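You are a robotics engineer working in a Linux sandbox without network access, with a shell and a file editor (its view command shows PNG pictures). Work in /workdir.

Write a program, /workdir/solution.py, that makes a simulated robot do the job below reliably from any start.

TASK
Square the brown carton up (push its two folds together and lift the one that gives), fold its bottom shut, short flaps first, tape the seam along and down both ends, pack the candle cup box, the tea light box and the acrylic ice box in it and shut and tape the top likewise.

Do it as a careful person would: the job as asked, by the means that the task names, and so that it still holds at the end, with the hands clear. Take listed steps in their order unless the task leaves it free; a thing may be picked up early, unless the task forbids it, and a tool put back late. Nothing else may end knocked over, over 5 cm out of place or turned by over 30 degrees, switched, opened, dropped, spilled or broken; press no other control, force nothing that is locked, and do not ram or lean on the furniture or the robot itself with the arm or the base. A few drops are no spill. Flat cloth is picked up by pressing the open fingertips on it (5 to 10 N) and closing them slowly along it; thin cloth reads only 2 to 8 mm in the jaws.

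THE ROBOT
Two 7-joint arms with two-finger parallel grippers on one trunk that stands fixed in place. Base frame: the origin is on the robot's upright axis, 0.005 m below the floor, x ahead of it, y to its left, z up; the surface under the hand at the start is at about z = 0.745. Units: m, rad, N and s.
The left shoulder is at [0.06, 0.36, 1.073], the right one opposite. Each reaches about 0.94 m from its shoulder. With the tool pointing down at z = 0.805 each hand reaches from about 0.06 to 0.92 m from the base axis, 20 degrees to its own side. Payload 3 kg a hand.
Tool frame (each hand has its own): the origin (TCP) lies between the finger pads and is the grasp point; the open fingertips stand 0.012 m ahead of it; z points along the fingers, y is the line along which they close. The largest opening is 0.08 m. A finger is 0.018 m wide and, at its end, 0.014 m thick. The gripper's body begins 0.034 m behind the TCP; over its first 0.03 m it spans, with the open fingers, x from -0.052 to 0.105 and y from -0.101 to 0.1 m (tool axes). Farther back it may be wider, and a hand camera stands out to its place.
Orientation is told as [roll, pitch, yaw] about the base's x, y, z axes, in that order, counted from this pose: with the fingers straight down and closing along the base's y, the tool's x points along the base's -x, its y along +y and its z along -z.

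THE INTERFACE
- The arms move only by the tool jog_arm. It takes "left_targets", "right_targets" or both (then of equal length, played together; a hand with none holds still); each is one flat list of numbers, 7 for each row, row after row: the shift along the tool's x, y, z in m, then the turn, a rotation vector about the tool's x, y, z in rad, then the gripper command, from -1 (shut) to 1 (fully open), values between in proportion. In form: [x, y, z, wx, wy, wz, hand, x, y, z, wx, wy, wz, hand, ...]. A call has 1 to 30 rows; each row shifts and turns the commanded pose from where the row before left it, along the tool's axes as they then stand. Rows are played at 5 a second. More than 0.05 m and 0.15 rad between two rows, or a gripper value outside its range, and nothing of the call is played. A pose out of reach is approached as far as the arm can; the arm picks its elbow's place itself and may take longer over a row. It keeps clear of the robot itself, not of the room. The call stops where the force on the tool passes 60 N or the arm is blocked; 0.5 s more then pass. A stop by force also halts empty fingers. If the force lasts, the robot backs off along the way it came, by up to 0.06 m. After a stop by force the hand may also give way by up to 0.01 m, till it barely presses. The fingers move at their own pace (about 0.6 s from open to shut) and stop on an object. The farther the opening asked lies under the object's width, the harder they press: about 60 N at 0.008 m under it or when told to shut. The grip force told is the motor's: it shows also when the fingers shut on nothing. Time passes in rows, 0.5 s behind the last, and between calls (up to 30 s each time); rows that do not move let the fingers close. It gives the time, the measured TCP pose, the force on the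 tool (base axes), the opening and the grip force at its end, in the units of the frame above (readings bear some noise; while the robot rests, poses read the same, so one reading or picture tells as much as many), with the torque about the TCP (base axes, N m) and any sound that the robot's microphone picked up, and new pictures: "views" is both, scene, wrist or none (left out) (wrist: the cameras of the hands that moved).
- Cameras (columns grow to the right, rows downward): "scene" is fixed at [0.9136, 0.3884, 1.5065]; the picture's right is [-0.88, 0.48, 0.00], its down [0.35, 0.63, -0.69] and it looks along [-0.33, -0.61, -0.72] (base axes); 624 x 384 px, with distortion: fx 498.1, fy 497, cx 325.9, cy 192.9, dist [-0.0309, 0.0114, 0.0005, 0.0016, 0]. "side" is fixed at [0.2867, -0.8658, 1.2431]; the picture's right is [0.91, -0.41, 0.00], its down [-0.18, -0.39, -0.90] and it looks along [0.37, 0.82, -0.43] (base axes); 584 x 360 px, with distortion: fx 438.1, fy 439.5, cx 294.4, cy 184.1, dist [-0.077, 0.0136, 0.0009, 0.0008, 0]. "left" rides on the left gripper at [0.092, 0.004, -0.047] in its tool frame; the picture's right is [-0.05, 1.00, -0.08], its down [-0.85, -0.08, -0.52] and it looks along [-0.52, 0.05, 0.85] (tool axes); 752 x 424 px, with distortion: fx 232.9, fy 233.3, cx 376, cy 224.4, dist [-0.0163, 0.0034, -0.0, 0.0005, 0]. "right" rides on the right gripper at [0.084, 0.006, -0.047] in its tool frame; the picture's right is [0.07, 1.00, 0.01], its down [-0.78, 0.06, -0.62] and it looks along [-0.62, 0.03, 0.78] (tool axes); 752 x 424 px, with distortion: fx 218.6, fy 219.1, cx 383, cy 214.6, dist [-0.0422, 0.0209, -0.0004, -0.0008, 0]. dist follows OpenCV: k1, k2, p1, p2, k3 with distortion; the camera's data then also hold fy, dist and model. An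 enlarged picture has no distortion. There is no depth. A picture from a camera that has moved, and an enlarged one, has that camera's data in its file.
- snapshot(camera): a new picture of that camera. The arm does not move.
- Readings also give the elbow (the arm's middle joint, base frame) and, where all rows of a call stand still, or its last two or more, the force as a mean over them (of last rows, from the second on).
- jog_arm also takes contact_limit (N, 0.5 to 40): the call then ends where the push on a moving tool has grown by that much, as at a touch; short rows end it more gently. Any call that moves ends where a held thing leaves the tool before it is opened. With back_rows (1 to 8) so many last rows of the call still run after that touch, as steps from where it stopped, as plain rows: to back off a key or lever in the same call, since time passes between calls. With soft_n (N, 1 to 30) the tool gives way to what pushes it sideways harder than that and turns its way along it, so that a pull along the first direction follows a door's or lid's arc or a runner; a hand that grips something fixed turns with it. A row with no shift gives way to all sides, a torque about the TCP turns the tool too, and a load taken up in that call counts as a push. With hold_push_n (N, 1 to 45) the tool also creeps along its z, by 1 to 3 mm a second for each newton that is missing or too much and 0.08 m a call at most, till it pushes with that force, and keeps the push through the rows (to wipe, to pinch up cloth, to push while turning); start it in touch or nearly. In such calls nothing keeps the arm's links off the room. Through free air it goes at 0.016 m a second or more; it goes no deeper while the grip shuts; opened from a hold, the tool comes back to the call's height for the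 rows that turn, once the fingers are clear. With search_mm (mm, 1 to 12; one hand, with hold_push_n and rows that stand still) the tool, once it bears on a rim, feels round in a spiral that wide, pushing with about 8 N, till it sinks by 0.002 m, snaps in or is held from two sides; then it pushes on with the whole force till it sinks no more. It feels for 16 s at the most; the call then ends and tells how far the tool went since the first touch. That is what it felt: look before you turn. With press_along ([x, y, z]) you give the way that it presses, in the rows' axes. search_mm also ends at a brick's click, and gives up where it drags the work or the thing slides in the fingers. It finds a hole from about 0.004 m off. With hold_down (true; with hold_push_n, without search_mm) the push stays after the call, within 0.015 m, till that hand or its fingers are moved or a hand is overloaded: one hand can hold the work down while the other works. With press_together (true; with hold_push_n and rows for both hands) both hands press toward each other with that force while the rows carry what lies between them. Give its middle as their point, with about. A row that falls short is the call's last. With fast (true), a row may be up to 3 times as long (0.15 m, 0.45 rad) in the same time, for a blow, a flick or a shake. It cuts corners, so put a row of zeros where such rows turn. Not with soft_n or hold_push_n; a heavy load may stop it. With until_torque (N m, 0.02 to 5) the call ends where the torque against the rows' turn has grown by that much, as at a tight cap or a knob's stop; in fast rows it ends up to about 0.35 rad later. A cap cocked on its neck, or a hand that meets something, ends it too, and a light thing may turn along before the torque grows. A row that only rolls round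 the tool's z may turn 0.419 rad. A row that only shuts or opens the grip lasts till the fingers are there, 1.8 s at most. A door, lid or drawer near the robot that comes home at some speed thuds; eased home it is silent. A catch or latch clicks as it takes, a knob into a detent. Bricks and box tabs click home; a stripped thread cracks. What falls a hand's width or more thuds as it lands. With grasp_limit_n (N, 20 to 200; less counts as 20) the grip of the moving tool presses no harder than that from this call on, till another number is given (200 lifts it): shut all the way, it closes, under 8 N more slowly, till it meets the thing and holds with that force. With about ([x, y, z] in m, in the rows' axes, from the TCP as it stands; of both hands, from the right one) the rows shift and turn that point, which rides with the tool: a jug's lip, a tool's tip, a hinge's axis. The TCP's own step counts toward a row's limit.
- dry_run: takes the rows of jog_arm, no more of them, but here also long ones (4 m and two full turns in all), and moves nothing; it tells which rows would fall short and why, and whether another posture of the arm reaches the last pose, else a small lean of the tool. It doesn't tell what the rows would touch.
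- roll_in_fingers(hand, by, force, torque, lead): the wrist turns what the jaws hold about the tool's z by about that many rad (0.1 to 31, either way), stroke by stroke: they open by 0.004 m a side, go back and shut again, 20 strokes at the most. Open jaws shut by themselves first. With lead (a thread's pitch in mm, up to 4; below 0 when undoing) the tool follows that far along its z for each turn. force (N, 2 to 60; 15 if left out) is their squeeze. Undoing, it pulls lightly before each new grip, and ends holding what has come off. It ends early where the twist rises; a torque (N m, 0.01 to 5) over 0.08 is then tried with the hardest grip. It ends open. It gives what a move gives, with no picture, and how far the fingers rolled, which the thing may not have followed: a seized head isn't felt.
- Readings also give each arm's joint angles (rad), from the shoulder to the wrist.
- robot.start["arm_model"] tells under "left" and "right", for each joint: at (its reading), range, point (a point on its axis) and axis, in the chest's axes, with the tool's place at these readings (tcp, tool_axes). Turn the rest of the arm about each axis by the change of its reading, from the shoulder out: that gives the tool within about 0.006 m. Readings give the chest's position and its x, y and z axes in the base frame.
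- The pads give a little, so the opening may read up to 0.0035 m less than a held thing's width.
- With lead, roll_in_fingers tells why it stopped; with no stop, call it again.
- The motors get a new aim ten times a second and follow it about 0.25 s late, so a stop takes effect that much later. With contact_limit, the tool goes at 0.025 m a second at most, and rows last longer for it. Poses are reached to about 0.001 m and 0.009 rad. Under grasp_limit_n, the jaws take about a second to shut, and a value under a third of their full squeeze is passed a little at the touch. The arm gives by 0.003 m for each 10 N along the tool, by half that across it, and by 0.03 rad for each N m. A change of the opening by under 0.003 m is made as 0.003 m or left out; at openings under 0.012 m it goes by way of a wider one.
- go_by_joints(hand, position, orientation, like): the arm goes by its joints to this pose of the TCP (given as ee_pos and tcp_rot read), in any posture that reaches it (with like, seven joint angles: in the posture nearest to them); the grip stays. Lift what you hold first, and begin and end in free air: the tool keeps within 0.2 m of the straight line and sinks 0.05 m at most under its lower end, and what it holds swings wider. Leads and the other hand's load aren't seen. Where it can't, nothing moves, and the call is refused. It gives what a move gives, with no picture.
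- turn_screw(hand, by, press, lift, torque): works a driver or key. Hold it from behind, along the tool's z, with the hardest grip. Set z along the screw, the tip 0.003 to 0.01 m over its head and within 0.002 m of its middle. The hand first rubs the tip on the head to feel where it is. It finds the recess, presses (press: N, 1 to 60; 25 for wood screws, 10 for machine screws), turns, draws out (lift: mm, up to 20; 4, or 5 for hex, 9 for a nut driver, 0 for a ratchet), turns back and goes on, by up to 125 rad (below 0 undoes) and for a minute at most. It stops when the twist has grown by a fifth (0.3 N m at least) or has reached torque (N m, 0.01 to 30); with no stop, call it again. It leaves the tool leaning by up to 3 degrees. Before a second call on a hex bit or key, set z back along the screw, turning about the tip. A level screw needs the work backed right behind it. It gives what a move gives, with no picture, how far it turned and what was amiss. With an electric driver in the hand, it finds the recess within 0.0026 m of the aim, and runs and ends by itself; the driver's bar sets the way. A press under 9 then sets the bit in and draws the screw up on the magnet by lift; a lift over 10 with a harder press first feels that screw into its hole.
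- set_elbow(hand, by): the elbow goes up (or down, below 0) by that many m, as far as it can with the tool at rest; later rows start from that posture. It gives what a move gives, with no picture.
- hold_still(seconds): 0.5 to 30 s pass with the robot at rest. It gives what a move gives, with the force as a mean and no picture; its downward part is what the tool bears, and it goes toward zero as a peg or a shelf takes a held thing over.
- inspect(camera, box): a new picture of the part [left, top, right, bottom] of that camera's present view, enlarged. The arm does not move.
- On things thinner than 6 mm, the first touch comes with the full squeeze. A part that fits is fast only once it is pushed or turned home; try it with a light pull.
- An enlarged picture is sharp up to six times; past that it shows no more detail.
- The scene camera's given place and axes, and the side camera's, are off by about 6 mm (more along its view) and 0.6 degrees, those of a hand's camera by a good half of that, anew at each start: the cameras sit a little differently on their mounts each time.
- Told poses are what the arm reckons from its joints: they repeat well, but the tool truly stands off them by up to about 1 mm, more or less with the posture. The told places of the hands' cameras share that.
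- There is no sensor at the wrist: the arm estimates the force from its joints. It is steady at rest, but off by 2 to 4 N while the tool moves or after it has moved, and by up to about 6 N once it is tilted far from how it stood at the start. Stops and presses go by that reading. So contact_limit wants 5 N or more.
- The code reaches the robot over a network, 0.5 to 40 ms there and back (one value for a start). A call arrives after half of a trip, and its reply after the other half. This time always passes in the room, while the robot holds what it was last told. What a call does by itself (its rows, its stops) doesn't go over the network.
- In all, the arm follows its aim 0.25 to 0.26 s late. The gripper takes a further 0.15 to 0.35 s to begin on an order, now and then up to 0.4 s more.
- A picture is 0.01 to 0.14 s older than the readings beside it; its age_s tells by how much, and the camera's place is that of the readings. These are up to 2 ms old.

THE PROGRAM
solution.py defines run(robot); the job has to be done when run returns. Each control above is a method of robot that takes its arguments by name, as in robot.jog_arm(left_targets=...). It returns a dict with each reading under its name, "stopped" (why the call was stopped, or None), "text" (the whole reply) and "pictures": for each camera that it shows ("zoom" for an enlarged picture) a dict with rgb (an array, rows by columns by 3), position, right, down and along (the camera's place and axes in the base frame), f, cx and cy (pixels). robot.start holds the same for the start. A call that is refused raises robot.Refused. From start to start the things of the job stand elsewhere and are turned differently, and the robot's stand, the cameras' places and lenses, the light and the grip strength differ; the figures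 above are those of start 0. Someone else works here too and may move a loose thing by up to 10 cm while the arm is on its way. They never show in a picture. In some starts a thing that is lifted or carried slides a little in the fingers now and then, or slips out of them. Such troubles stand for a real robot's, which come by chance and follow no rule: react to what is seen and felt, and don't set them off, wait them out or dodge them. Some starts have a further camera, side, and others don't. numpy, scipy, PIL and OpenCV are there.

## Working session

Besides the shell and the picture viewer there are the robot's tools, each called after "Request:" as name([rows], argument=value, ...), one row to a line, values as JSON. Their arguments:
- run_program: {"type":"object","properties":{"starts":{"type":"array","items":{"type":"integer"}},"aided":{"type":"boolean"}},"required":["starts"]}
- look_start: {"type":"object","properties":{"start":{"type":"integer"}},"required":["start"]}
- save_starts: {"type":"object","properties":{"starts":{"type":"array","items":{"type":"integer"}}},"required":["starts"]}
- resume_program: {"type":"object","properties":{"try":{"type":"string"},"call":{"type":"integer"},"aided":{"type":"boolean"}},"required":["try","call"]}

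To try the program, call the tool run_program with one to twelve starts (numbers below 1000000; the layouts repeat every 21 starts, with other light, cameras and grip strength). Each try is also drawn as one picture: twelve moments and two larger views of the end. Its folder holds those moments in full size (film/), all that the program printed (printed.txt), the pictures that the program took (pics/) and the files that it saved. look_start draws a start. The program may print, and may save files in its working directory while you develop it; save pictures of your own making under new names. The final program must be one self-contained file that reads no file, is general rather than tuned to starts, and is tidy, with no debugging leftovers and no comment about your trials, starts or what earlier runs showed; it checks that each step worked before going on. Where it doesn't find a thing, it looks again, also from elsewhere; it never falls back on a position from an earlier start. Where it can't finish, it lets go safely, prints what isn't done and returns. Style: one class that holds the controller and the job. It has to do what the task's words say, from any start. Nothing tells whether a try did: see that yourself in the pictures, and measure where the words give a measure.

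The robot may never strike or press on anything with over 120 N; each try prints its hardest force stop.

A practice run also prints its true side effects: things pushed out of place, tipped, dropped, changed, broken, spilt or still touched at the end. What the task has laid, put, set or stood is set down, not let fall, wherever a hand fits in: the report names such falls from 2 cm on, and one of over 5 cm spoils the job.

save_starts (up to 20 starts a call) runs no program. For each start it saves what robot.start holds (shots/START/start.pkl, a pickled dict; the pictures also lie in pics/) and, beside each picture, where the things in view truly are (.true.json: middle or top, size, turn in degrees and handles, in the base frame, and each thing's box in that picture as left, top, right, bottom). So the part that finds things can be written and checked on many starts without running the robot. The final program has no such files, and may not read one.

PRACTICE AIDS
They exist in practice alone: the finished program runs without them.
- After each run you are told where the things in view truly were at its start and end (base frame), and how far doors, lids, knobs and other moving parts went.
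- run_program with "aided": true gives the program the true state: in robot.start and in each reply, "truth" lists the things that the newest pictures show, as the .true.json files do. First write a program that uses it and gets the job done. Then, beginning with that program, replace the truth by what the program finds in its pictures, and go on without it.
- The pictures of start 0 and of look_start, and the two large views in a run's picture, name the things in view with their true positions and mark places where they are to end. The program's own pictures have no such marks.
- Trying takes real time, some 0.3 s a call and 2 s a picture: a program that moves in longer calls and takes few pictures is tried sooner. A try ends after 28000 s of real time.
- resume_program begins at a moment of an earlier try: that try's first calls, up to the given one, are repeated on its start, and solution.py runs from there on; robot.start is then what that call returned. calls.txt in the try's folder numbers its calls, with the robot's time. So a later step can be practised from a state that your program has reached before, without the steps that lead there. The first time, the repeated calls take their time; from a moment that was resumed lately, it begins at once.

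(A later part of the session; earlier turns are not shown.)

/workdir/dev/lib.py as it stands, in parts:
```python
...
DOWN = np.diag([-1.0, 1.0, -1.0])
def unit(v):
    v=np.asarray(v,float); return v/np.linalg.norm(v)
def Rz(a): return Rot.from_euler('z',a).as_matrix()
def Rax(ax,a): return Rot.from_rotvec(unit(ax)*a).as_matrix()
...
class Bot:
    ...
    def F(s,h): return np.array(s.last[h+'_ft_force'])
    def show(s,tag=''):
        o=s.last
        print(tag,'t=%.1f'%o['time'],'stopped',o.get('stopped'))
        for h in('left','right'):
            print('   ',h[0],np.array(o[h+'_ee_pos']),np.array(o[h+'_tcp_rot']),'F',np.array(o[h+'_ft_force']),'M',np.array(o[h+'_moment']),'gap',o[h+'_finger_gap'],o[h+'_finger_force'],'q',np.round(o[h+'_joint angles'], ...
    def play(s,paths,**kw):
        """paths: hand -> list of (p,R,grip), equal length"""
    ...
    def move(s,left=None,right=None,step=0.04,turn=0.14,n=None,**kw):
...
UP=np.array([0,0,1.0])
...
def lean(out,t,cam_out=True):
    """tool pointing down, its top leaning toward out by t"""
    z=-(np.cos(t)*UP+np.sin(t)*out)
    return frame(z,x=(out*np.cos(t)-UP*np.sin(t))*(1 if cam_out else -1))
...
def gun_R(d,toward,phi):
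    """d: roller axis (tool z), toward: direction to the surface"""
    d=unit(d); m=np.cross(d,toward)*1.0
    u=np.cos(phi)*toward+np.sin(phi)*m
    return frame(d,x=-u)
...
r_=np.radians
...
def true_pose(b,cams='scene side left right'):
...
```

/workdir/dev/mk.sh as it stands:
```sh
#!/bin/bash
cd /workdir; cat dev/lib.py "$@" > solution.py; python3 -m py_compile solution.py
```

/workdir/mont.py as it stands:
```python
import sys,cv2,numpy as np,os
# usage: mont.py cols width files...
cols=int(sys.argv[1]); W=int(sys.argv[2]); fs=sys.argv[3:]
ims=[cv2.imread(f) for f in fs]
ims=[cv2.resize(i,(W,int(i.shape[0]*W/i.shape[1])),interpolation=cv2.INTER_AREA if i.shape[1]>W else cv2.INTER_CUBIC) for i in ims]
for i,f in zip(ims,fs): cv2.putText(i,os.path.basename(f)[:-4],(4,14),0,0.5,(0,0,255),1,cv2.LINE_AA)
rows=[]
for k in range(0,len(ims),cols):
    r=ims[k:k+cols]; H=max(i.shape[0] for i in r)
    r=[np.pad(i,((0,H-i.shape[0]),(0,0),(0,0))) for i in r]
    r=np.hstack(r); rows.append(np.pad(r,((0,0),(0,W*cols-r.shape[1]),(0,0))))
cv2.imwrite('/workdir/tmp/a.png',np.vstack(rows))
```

View /workdir/tmp/a.png

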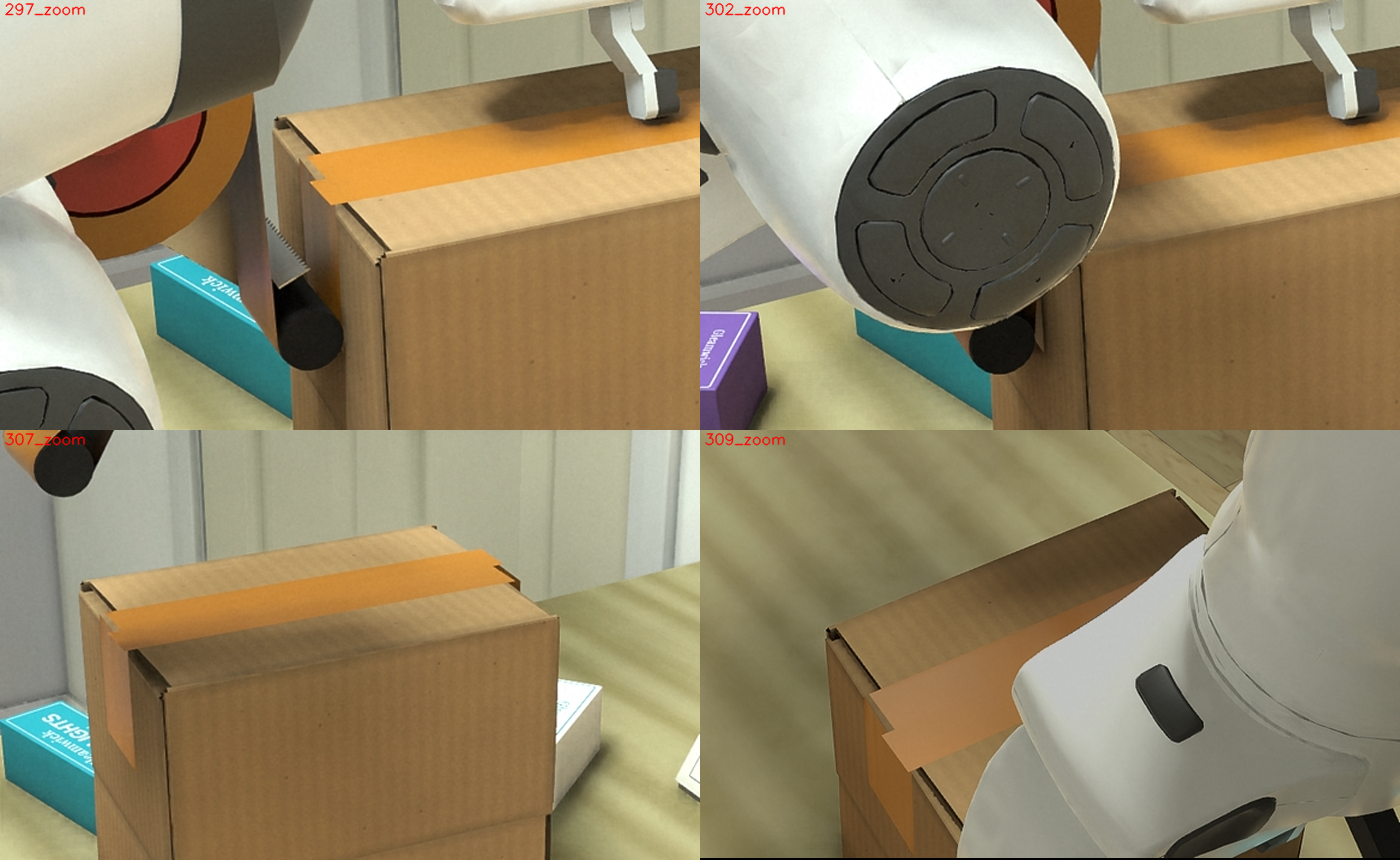

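```bash
cd /workdir && cat >> dev/lib.py <<'EOF'
ROLLER=np.array([-0.1807,-0.0327,0.0])
TIP=np.array([[0.0065,0,0.012],[-0.0065,0,0.012],[0.009,0,0.0095],[-0.009,0,0.0095]])
def touch_pose(point,normal,R,g):
    """fingertips on the plane through point, facing against normal"""
    k=min((TIP@R.T)@normal); c=R[:,2]*0.012
    return (point-c+normal*(c@normal-k),R,g)
EOF
cat > dev/e18.py <<'EOF'
def run(robot):
    b=Bot(robot)
    b.move(right=([0.6,-0.3,1.1],gun_R([0,1,0],-UP,r_(-70)))); b.move(right=([0.6,-0.42,1.05],DOWN))
    p=np.array([0.6586,-0.5069,0.7754]); R=Rz(r_(61))@DOWN
    b.move(right=(p+UP*0.08,R)); b.move(right=(p,),step=0.015); b.move(right=(None,None,0.3),n=2); b.move(right=(p+UP*0.22,DOWN*1,0.3) if 0 else (p+UP*0.22,))
    mid,C,th0,fl=true_pose(b,'scene side')
    S=unit([C[0,0],C[1,0],0]); S*=np.sign(S[0]); N=np.cross(UP,S); z0=mid[2]-0.119
    def both(h,al,sq):
        c=np.r_[mid[:2],z0+h]
        RL=lean(N,r_(65),False)
        RR=Rax(N,r_(al))@lean(-N,r_(50+65*al/180))
        return dict(left=touch_pose(c+N*(0.071-sq),N,RL,-0.9),right=touch_pose(c-N*(0.071-sq),-N,RR,1.0))
    P=both(0.099,0,-0.03)
    b.move(left=(P['left'][0]+UP*0.15+N*0.05,lean(N,r_(20))@Rz(0) if 0 else DOWN),right=(P['right'][0]+UP*0.15-N*0.05,Rz(r_(60))@DOWN))
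    b.move(**{h:(v[0]+UP*0.12,v[1],v[2]) for h,v in P.items()}); b.move(**P); b.show()
    b.move(**both(0.099,0,0.003),step=0.006); b.move(left=(None,),n=3); print(b.F('left'),b.F('right'))
    b.move(**both(0.165,0,0.003),step=0.015)
    for a0 in(0,60,120):
        Ps=[both(0.165,a,0.003) for a in np.linspace(a0,a0+60,11)[1:]]
        b.play({h:[p[h] for p in Ps] for h in('left','right')}); print(b.F('left'),b.F('right'),end=''); true_pose(b,'scene side')
        if b.short: return
    b.move(**both(0.075,180,0.003),step=0.012); b.show(); true_pose(b,'scene side')
    b.move(**both(0.075,180,-0.03),step=0.012); b.move(**both(0.28,180,-0.06)); true_pose(b,'scene side')
EOF
dev/mk.sh dev/e18.py
```

```text
(no output)
```

Request:
resume_program(try="037_start0", call=269, aided=true)

```text
start 0: the program ran to its end; ended at 269 s after 30 calls; force stops 2, the hardest at 92 N; side effects: none; picture: runs/038_start0/film.png
truly, at the start (base frame, m): brown carton middle [0.578, -0.151, 0.747], turned -114.0 degrees; candle cup box middle [0.765, 0.006, 0.766], turned -137.0 degrees; brown carton inside top [0.537, -0.133, 0.816], turned -114.0 degrees; tea light box middle [0.529, 0.085, 0.764], turned 107.0 degrees; acrylic ice box middle [0.431, 0.057, 0.765], turned -87.0 degrees; brown carton back top flap middle [0.601, -0.309, 0.755], turned to 0.0 degrees (shut 90.0, open 0.0); brown carton right top flap middle [0.587, -0.333, 0.749], turned to -0.0 degrees (shut 90.0, open 0.0); brown carton back wall middle [0.523, -0.275, 0.755], turned to 178.0 degrees (shut 90.0, open 0.0); brown carton right wall middle [0.512, -0.3, 0.749], turned to 2.0 degrees (shut 90.0, open 0.0); red tape gun middle [0.661, -0.464, 0.774], turned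 61.0 degrees; brown carton front top flap middle [0.655, -0.185, 0.747], turned to 0.0 degrees (shut 90.0, open 0.0); brown carton left top flap middle [0.663, -0.158, 0.753], turned to 0.0 degrees (shut 90.0, open 0.0); brown carton back bottom flap middle [0.445, -0.241, 0.755], turned to 0.0 degrees (shut 90.0, open 0.0); brown carton left wall middle [0.589, -0.126, 0.753], turned to 2.0 degrees (shut 90.0, open 0.0); brown carton right bottom flap middle [0.438, -0.267, 0.749], turned to -0.0 degrees (shut 90.0, open 0.0); brown carton front bottom flap middle [0.5, -0.117, 0.747], turned to 0.0 degrees (shut 90.0, open 0.0)
truly, at the end (base frame, m): brown carton middle [0.571, -0.152, 0.864], turned -13.0 degrees; candle cup box middle [0.765, 0.006, 0.766], turned -137.0 degrees; brown carton inside top [0.587, -0.085, 0.909], turned -13.0 degrees; tea light box middle [0.529, 0.085, 0.764], turned 107.0 degrees; acrylic ice box middle [0.403, 0.075, 0.765], turned -115.0 degrees; brown carton front bottom flap middle [0.579, -0.118, 0.914], turned to 90.3 degrees (shut 90.0, open 0.0); brown carton back bottom flap middle [0.601, -0.052, 0.914], turned to 90.3 degrees (shut 90.0, open 0.0); brown carton right bottom flap middle [0.651, -0.098, 0.911], turned to 90.0 degrees (shut 90.0, open 0.0); brown carton back wall middle [0.609, -0.019, 0.864], turned to 92.9 degrees (shut 90.0, open 0.0); brown carton left bottom flap middle [0.529, -0.073, 0.911], turned to 90.0 degrees (shut 90.0, open 0.0); brown carton right wall middle [0.684, -0.107, 0.864], turned to 87.1 degrees (shut 90.0, open 0.0); brown carton left wall middle [0.496, -0.063, 0.864], turned to 87.1 degrees (shut 90.0, open 0.0); brown carton front top flap middle [0.571, -0.152, 0.779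], turned to 0.4 degrees (shut 90.0, open 0.0); brown carton back top flap middle [0.609, -0.019, 0.779], turned to 0.7 degrees (shut 90.0, open 0.0); brown carton right top flap middle [0.685, -0.108, 0.783], turned to -0.8 degrees (shut 90.0, open 0.0); brown carton left top flap middle [0.495, -0.063, 0.783], turned to -1.0 degrees (shut 90.0, open 0.0)
truly, parts that move: brown carton back top flap turns from 90 (shut) to 0 (open) degrees: 0 at the start, -0.4 to 1.5 on the way, 0.7 at the end; brown carton right top flap turns from 90 (shut) to 0 (open) degrees: -0 at the start, -0.9 to -0 on the way, -0.8 at the end; brown carton back wall turns from 90 (shut) to 0 (open) degrees: 178 at the start, 92.9 to 178 on the way, 92.9 at the end; brown carton right wall turns from 90 (shut) to 0 (open) degrees: 2 at the start, 2 to 87.1 on the way, 87.1 at the end; brown carton front top flap turns from 90 (shut) to 0 (open) degrees: 0 at the start, -0.9 to 1.7 on the way, 0.4 at the end; brown carton left top flap turns from 90 (shut) to 0 (open) degrees: 0 at the start, -1.1 to 0 on the way, -1 at the end; brown carton back bottom flap turns from 90 (shut) to 0 (open) degrees: 0 at the start, 0 to 90.4 on the way, 90.3 at the end; brown carton left wall turns from 90 (shut) to 0 (open) degrees: 2 at the start, 2 to 87.1 on the way, 87.1 at the end
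   th 87.1 bb=90 fb=90 lb=90 rb=90 bt=1 lt=-1 rt=-1 mid [ 0.602 -0.078  0.864] yaw 1 T [-0. -0. -1.] err 0.001
 t=253.4 stopped None
    l [0.5992 0.0358 0.8488] [0.009 1.135 1.597] F [ 0.2  0.1 -0.2] M [ 0.34 -0.29  0.09] gap 0.0045 0.2 q [-0.56  0.96  1.    2.05  0.98  0.44  0.79]
    r [ 0.6043 -0.1921  0.851 ] [ 0.003 -0.872  1.592] F [0.1 1.2 1.5] M [-0.15  0.19 -0.07] gap 0.08 0.1 q [-1.1   1.2   1.18  2.19 -0.4   0.52 -1.42]
[ 0.   7.2 -0.6] [ 0.9 -7.1  0.4]
[ 0.6  4.3 -1.3] [ 1.7 -5.   4.8]   th 87.1 bb=90 fb=90 lb=90 rb=90 bt=1 ft=-1 lt=-1 rt=-1 mid [ 0.608 -0.08   0.865] yaw 8 T [-0.    0.02 -1.  ] err 0.001
[0.  4.5 0.6] [ 0.7 -5.7 -2.6]   th 87.1 bb=90 fb=90 lb=90 rb=90 bt=1 lt=-1 rt=-1 mid [ 0.59  -0.08   0.866] yaw -8 T [-0.    0.02 -1.  ] err 0.001
[3.  2.1 3. ] [-7.3 -1.2 38. ]   th 87.1 bb=90 fb=90 lb=90 rb=90 bt=2 ft=-1 lt=-1 rt=-1 mid [ 0.583 -0.081  0.867] yaw -12 T [-0.03  0.01 -1.  ] err 0.001
STOP stopped in row 2 (right hand): the force on the tool passed its limit at 92 N (the reading
 t=266.2 stopped stopped in row 2 (right hand): the force on the tool passed its limit at 92 N (the readings are from after the stop); the commanded pose is now the measured one
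    l [0.6006 0.0037 0.9124] [0.01  1.138 1.595] F [0.7 2.2 0.5] M [ 0.49 -0.15 -0.11] gap 0.0045 0.1 q [-0.55  0.86  1.09  2.05  0.99  0.43  0.91]
    r [ 0.6057 -0.161   0.9255] [ 0.251  1.138 -1.311] F [ 0.3 -2.9  3.6] M [-0.09  0.46  0.26] gap 0.08 0.4 q [-0.94  0.76  1.12  2.18  0.82  0.69  0.81]
   th 87.1 bb=90 fb=90 lb=90 rb=90 lt=-1 rt=-1 mid [ 0.588 -0.083  0.864] yaw -12 T [ 0.  0. -1.] err 0.001
STOP stopped in row 4 (right hand): the force on the tool passed its limit at 90 N (the reading
   th 87.1 bb=90 fb=90 lb=90 rb=90 lt=-1 rt=-1 mid [ 0.59  -0.085  0.864] yaw -13 T [ 0. -0. -1.] err 0.001
```

```bash
cd /workdir && sed -n '270,292p' runs/038_start0/calls.txt | tr '\n' ';'; ls runs/038_start0/pics | grep png | tr '\n' ' '; python3 mont.py 3 480 $(ls runs/038_start0/pics/*side.png | sed -n '2,4p') $(ls runs/038_start0/pics/*scene.png | sed -n '2,4p')
```

```text
270 236.2 s jog_arm;271 239.1 s jog_arm;272 241.2 s jog_arm;273 243.1 s jog_arm;274 244.4 s jog_arm;275 246.1 s jog_arm;276 246.1 s snapshot;277 246.1 s snapshot;278 249.0 s jog_arm;279 252.3 s jog_arm;280 253.4 s jog_arm;281 255.1 s jog_arm;282 256.2 s jog_arm;283 257.7 s jog_arm;284 260.2 s jog_arm;285 260.2 s snapshot;286 260.2 s snapshot;287 262.8 s jog_arm;288 262.8 s snapshot;289 262.8 s snapshot;290 265.3 s jog_arm;291 265.3 s snapshot;292 265.3 s snapshot;313_side.png 321_scene.png 322_side.png 331_scene.png 332_side.png 334_scene.png 335_side.png 337_scene.png 338_side.png 340_scene.png 341_side.png 344_scene.png 345_side.png 
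```

View /workdir/tmp/a.png

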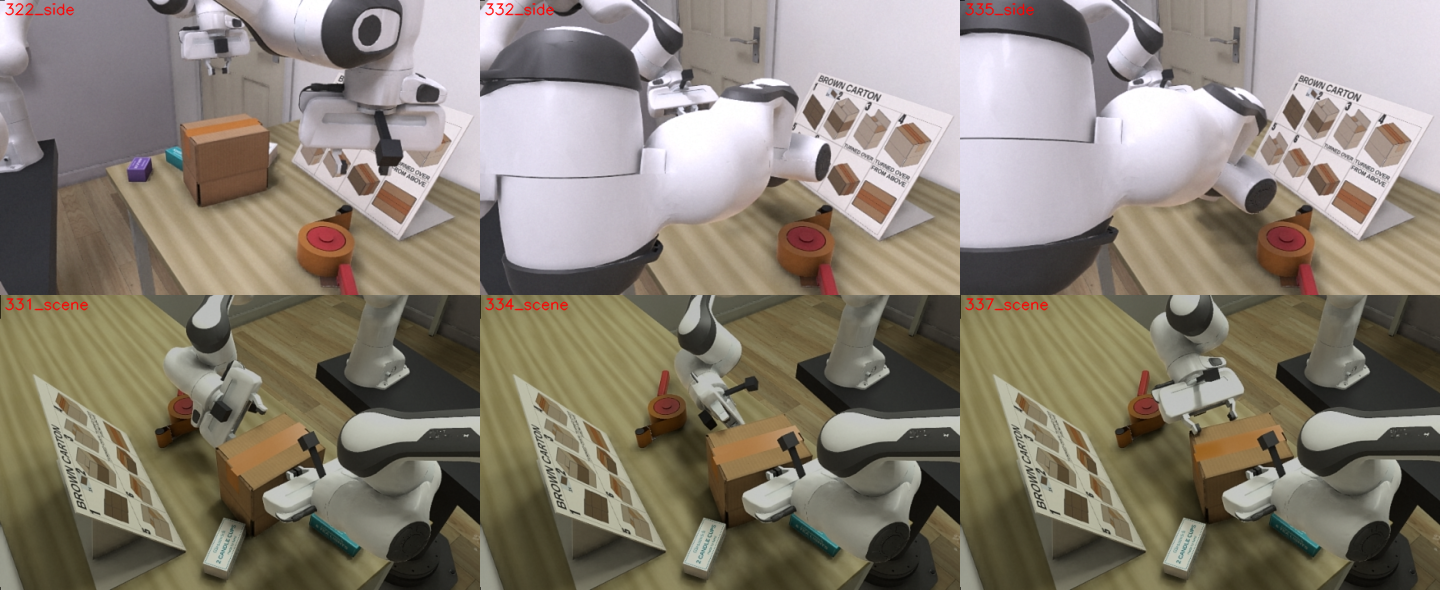

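```bash
cd /workdir && ls && ls dev && cat dev/lib.py && cat dev/e18.py
```

```text
__pycache__
dev
mont.py
pics
runs
shots
show.py
solution.py
start0
tmp
e1.py
e10.py
e11.py
e12.py
e13.py
e14.py
e15.py
e16.py
e17.py
e18.py
e2.py
e3.py
e4.py
e5.py
e6.py
e7.py
e8.py
e9.py
ikt.py
kin.py
lay.py
lib.py
mk.sh
vt.py
import numpy as np, cv2, time, pickle
from scipy.spatial.transform import Rotation as Rot, Slerp
np.set_printoptions(precision=4, suppress=True, linewidth=200)
DOWN = np.diag([-1.0, 1.0, -1.0])
def unit(v):
    v=np.asarray(v,float); return v/np.linalg.norm(v)
def Rz(a): return Rot.from_euler('z',a).as_matrix()
def Rax(ax,a): return Rot.from_rotvec(unit(ax)*a).as_matrix()
def frame(z,x=None,y=None):
    z=unit(z)
    if x is not None:
        x=np.asarray(x,float); x=unit(x-z*(x@z)); y=np.cross(z,x)
    else:
        y=np.asarray(y,float); y=unit(y-z*(y@z)); x=np.cross(y,z)
    return np.column_stack([x,y,z])
def to_rpy(R): return Rot.from_matrix(R@DOWN.T).as_euler('xyz')
def from_rpy(r): return Rot.from_euler('xyz',r).as_matrix()@DOWN
class Bot:
    def __init__(s,robot):
        s.r=robot; s.last=robot.start; s.truth={}
        s.cmd={}; s.grip={}; s.quiet=False; s.short=False
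        s.take(robot.start)
        for h in('left','right'):
            s.sync(h); s.grip[h]=1.0 if s.last[h+'_finger_gap']>0.075 else (-1.0 if s.last[h+'_finger_force']>5 else s.last[h+'_finger_gap']/0.04-1)
    def take(s,o):
        if 'left_ee_pos' in o: s.last=o
        t=o.get('truth')
        if t:
            if isinstance(t,dict): t=t.get('things',[])
            for x in t: s.truth[x['name']]=x
        return o
    def pose(s,h): return np.array(s.last[h+'_ee_pos']),from_rpy(s.last[h+'_tcp_rot'])
    def sync(s,h): s.cmd[h]=s.pose(h)
    def F(s,h): return np.array(s.last[h+'_ft_force'])
    def show(s,tag=''):
        o=s.last
        print(tag,'t=%.1f'%o['time'],'stopped',o.get('stopped'))
        for h in('left','right'):
            print('   ',h[0],np.array(o[h+'_ee_pos']),np.array(o[h+'_tcp_rot']),'F',np.array(o[h+'_ft_force']),'M',np.array(o[h+'_moment']),'gap',o[h+'_finger_gap'],o[h+'_finger_force'],'q',np.round(o[h+'_joint angles'],2))
    def play(s,paths,**kw):
        """paths: hand -> list of (p,R,grip), equal length"""
        n=len(next(iter(paths.values())))
        for i in range(0,n,30):
            args={}
            for h,P in paths.items():
                p,R=s.cmd[h]; rows=[]
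                for (q,S,g) in P[i:i+30]:
                    rows+= list(R.T@(q-p))+list(Rot.from_matrix(R.T@S).as_rotvec())+[g]
                    p,R=q,S
                args[h+'_targets']=[float(x) for x in rows]
                s.cmd[h]=(p,R); s.grip[h]=g
            k=dict(kw)
            if i+30<n: k.pop('views',None)
            o=s.take(s.r.jog_arm(**args,**k))
            s.short='out of reach' in o['text']
            if o['stopped'] or s.short:
                for h in paths: s.sync(h)
                if s.short: print('SHORT',[l[:200] for l in o['text'].split('\n') if 'out of reach' in l])
                elif not s.quiet: print('STOP',o['stopped'][:90])
                return o
            odd=[l[:200] for l in o['text'].split('\n') if not l.startswith(('time','left_','right_','chest','left joints allow','right joints allow','stops so far'))]
            if odd: print('NOTE',odd)
            for h in paths:
                e=np.linalg.norm(s.pose(h)[0]-s.cmd[h][0])
                if e>0.02: print('OFF',h,e); s.sync(h)
        return o
    def move(s,left=None,right=None,step=0.04,turn=0.14,n=None,**kw):
        T={h:t for h,t in(('left',left),('right',right)) if t is not None}
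        N=1; full={}
        for h,t in T.items():
            p0,R0=s.cmd[h]
            t=list(t)+[None]*(3-len(t))
            p=p0 if t[0] is None else np.array(t[0],float); R=R0 if t[1] is None else t[1]; g=s.grip[h] if t[2] is None else t[2]
            full[h]=(p,R,g)
            N=max(N,int(np.ceil(np.linalg.norm(p-p0)/step)),int(np.ceil(Rot.from_matrix(R0.T@R).magnitude()/turn)))
        N=max(N,n or 1); paths={}
        for h,(p,R,g) in full.items():
            p0,R0=s.cmd[h]; w=Rot.from_matrix(R0.T@R).as_rotvec()
            paths[h]=[(p0+(p-p0)*k/N,R0@Rot.from_rotvec(w*k/N).as_matrix(),g) for k in range(1,N+1)]
        return s.play(paths,**kw)
    def snap(s,c): return s.take(s.r.snapshot(camera=c))['pictures'][c]
def project(pic,P):
    P=np.atleast_2d(np.asarray(P,float))-pic['position']
    z=P@pic['along']; x=P@pic['right']/z; y=P@pic['down']/z
    d=pic.get('dist')
    if d is not None:
        r2=x*x+y*y; k=1+d[0]*r2+d[1]*r2*r2
        x,y=x*k+2*d[2]*x*y+d[3]*(r2+2*x*x), y*k+d[2]*(r2+2*y*y)+2*d[3]*x*y
    return np.stack([pic['cx']+pic['f']*x,pic['cy']+pic.get('fy',pic['f'])*y],-1)
def zoom_at(b,cam,P,rad):
    pic=b.last_pic[cam]
def cam_in_tool(b,h):
    pic=b.r.start['pictures'].get(h) if b.r.start.get('pictures') else None
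    if pic is None:
        pic=b.snap(h); p,R=b.pose(h)
    else:
        p=np.array(b.r.start[h+'_ee_pos']); R=from_rpy(b.r.start[h+'_tcp_rot'])
    return R.T@(pic['position']-p), R.T@np.column_stack([pic['right'],pic['down'],pic['along']])
def look_pose(b,h,pos,along,down):
    t,C=cam_in_tool(b,h)
    W=frame(along,y=down); R=W@C.T
    return np.array(pos)-R@t,R
def zoom(b,cam,P,rad):
    pic=b.snap(cam); uv=project(pic,P)[0]; d=np.linalg.norm(np.array(P)-pic['position']); r=rad/d*pic['f']
    H,W=pic['rgb'].shape[:2]
    box=[int(max(0,uv[0]-r*W/H)),int(max(0,uv[1]-r)),int(min(W,uv[0]+r*W/H)),int(min(H,uv[1]+r))]
    return b.r.inspect(camera=cam,box=box)['pictures']['zoom']
UP=np.array([0,0,1.0])
def angles(b,cam='scene',tag=''):
    b.truth={k:v for k,v in b.truth.items() if 'carton' not in k}
    for c in cam.split(): b.snap(c)
    t=b.truth
    s=' '.join('%s=%.0f'%(''.join(w[:2] if i==0 else w[0] for i,w in enumerate(k.split()[2:])),v['now']) for k,v in sorted(t.items()) if 'now' in v and (abs(v['now'])>0.7 or 'wall' in k) and k not in('brown carton back wall',) and not (k=='brown carton right wall' and 'brown carton left wall' in t))
    c=t.get('brown carton',{})
    print('##',tag,s,c.get('centre'),c.get('yaw'),c.get('tilt'))
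def carton_frame(b):
    t=b.truth; c=np.array(t['brown carton']['centre']); a=np.radians(t['brown carton']['yaw'])
    ex=np.array([np.cos(a),np.sin(a),0]); c[2]=t['brown carton']['foot_top_z'][0]
    return c,ex,np.cross(UP,ex)
def lean(out,t,cam_out=True):
    """tool pointing down, its top leaning toward out by t"""
    z=-(np.cos(t)*UP+np.sin(t)*out)
    return frame(z,x=(out*np.cos(t)-UP*np.sin(t))*(1 if cam_out else -1))
def tcp_for(R,world,local): return np.array(world)-R@np.array(local)
ROLLER=np.array([-0.1785,-0.030,0.0])
def gun_R(d,toward,phi):
    """d: roller axis (tool z), toward: direction to the surface"""
    d=unit(d); m=np.cross(d,toward)*1.0
    u=np.cos(phi)*toward+np.sin(phi)*m
    return frame(d,x=-u)
def pick_gun(b,g,yaw):
    u=np.array([np.cos(yaw),np.sin(yaw),0]); n=np.cross(UP,u)
    R=Rz(yaw)@DOWN; p=g-0.037*u-0.0205*n+UP*0.001
    b.move(right=(p+UP*0.1,R,0.5)); b.move(right=(p,),step=0.02)
    b.move(right=(None,None,-1.0),n=2); b.show('gripped')
    b.move(right=(p+UP*0.15,),step=0.02); b.show('lifted')
    return p,R
r_=np.radians
A_,B_=0.19,0.135
def model(th,fl):
    """centres in carton frame (s along front wall, t to the top, n inward); fl: flap angles"""
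    w=np.array([np.cos(th),0,np.sin(th)]); S=np.array([1.,0,0]); T=np.array([0,1.,0]); N=np.array([0,0,1.]); m=np.array([np.sin(th),0,-np.cos(th)])
    o=N*0.00175; W={'front':(o,N,0.0503),'back':(o+w*B_,-N,0.0503),'left':(o-S*A_/2+w*B_/2,m,0.046),'right':(o+S*A_/2+w*B_/2,-m,0.046)}
    out={}
    for k,(c,i,h) in W.items():
        out['brown carton' if k=='front' else 'brown carton %s wall'%k]=c-i*0.00175
        for e,sg in(('top',1),('bottom',-1)):
            n='brown carton %s %s flap'%(k,e); a=r_(fl.get(n,0))
            out[n]=c+T*sg*(h+0.0342*np.cos(a))+i*(0.0342*np.sin(a)-0.00175)
    return out
def true_pose(b,cams='scene side left right'):
    b.truth={k:v for k,v in b.truth.items() if 'carton' not in k}
    for c in cams.split():
        try: b.snap(c)
        except Exception: pass
    t=b.truth; fl={k:v['now'] for k,v in t.items() if 'flap' in k}
    th=[t[k]['now'] for k in('brown carton left wall','brown carton right wall') if k in t]+[180-t[k]['now'] for k in('brown carton back wall',) if k in t]
    th=r_(th[0]); M=model(th,fl); K=[k for k in M if k in t]
    X=np.array([M[k] for k in K]); Y=np.array([t[k]['centre'] for k in K])
    R=Rot.align_vectors(Y-Y.mean(0),X-X.mean(0))[0].as_matrix(); o=Y.mean(0)-R@X.mean(0)
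    mid=o+R@(np.array([np.cos(th),0,np.sin(th)])*B_/2+[0,0,0.00175])
    print('   th %.1f'%np.degrees(th),' '.join('%s%s=%.0f'%(k.split()[2][0],k.split()[3][0],v) for k,v in sorted(fl.items(),key=lambda a:a[0].split()[3]+a[0]) if abs(v)>0.7),'mid',np.round(mid,3),'yaw %.0f'%np.degrees(np.arctan2(R[1,0],R[0,0])),'T',np.round(R[:,1],2),'err %.3f'%np.abs(X@R.T+o-Y).max())
    return mid,R,th,fl
def push_pose(mid,out,half,hz,ang,r,lam,g=0.3,side=0.0):
    """pose whose fingertip touches the flap, folded by ang, at r from its hinge"""
    R=lean(out,r_(lam)); a=r_(ang); d=UP*np.cos(a)-out*np.sin(a); n=out*np.cos(a)+UP*np.sin(a)
    pts=[R@np.array(p) for p in([0.0065,0,0.012],[-0.0065,0,0.012],[0.009,0,0.0095],[-0.009,0,0.0095])]
    p=min(pts,key=lambda p:p@n)
    return (mid+out*half+UP*hz+d*r+n*0.0035-p+np.cross(UP,out)*side,R,g)
ROLLER=np.array([-0.1807,-0.0327,0.0])
TIP=np.array([[0.0065,0,0.012],[-0.0065,0,0.012],[0.009,0,0.0095],[-0.009,0,0.0095]])
def touch_pose(point,normal,R,g):
    """fingertips on the plane through point, facing against normal"""
    k=min((TIP@R.T)@normal); c=R[:,2]*0.012
    return (point-c+normal*(c@normal-k),R,g)
def run(robot):
    b=Bot(robot)
    b.move(right=([0.6,-0.3,1.1],gun_R([0,1,0],-UP,r_(-70)))); b.move(right=([0.6,-0.42,1.05],DOWN))
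    p=np.array([0.6586,-0.5069,0.7754]); R=Rz(r_(61))@DOWN
    b.move(right=(p+UP*0.08,R)); b.move(right=(p,),step=0.015); b.move(right=(None,None,0.3),n=2); b.move(right=(p+UP*0.22,DOWN*1,0.3) if 0 else (p+UP*0.22,))
    mid,C,th0,fl=true_pose(b,'scene side')
    S=unit([C[0,0],C[1,0],0]); S*=np.sign(S[0]); N=np.cross(UP,S); z0=mid[2]-0.119
    def both(h,al,sq):
        c=np.r_[mid[:2],z0+h]
        RL=lean(N,r_(65),False)
        RR=Rax(N,r_(al))@lean(-N,r_(50+65*al/180))
        return dict(left=touch_pose(c+N*(0.071-sq),N,RL,-0.9),right=touch_pose(c-N*(0.071-sq),-N,RR,1.0))
    P=both(0.099,0,-0.03)
    b.move(left=(P['left'][0]+UP*0.15+N*0.05,lean(N,r_(20))@Rz(0) if 0 else DOWN),right=(P['right'][0]+UP*0.15-N*0.05,Rz(r_(60))@DOWN))
    b.move(**{h:(v[0]+UP*0.12,v[1],v[2]) for h,v in P.items()}); b.move(**P); b.show()
    b.move(**both(0.099,0,0.003),step=0.006); b.move(left=(None,),n=3); print(b.F('left'),b.F('right'))
    b.move(**both(0.165,0,0.003),step=0.015)
    for a0 in(0,60,120):
        Ps=[both(0.165,a,0.003) for a in np.linspace(a0,a0+60,11)[1:]]
        b.play({h:[p[h] for p in Ps] for h in('left','right')}); print(b.F('left'),b.F('right'),end=''); true_pose(b,'scene side')
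        if b.short: return
    b.move(**both(0.075,180,0.003),step=0.012); b.show(); true_pose(b,'scene side')
    b.move(**both(0.075,180,-0.03),step=0.012); b.move(**both(0.28,180,-0.06)); true_pose(b,'scene side')
```

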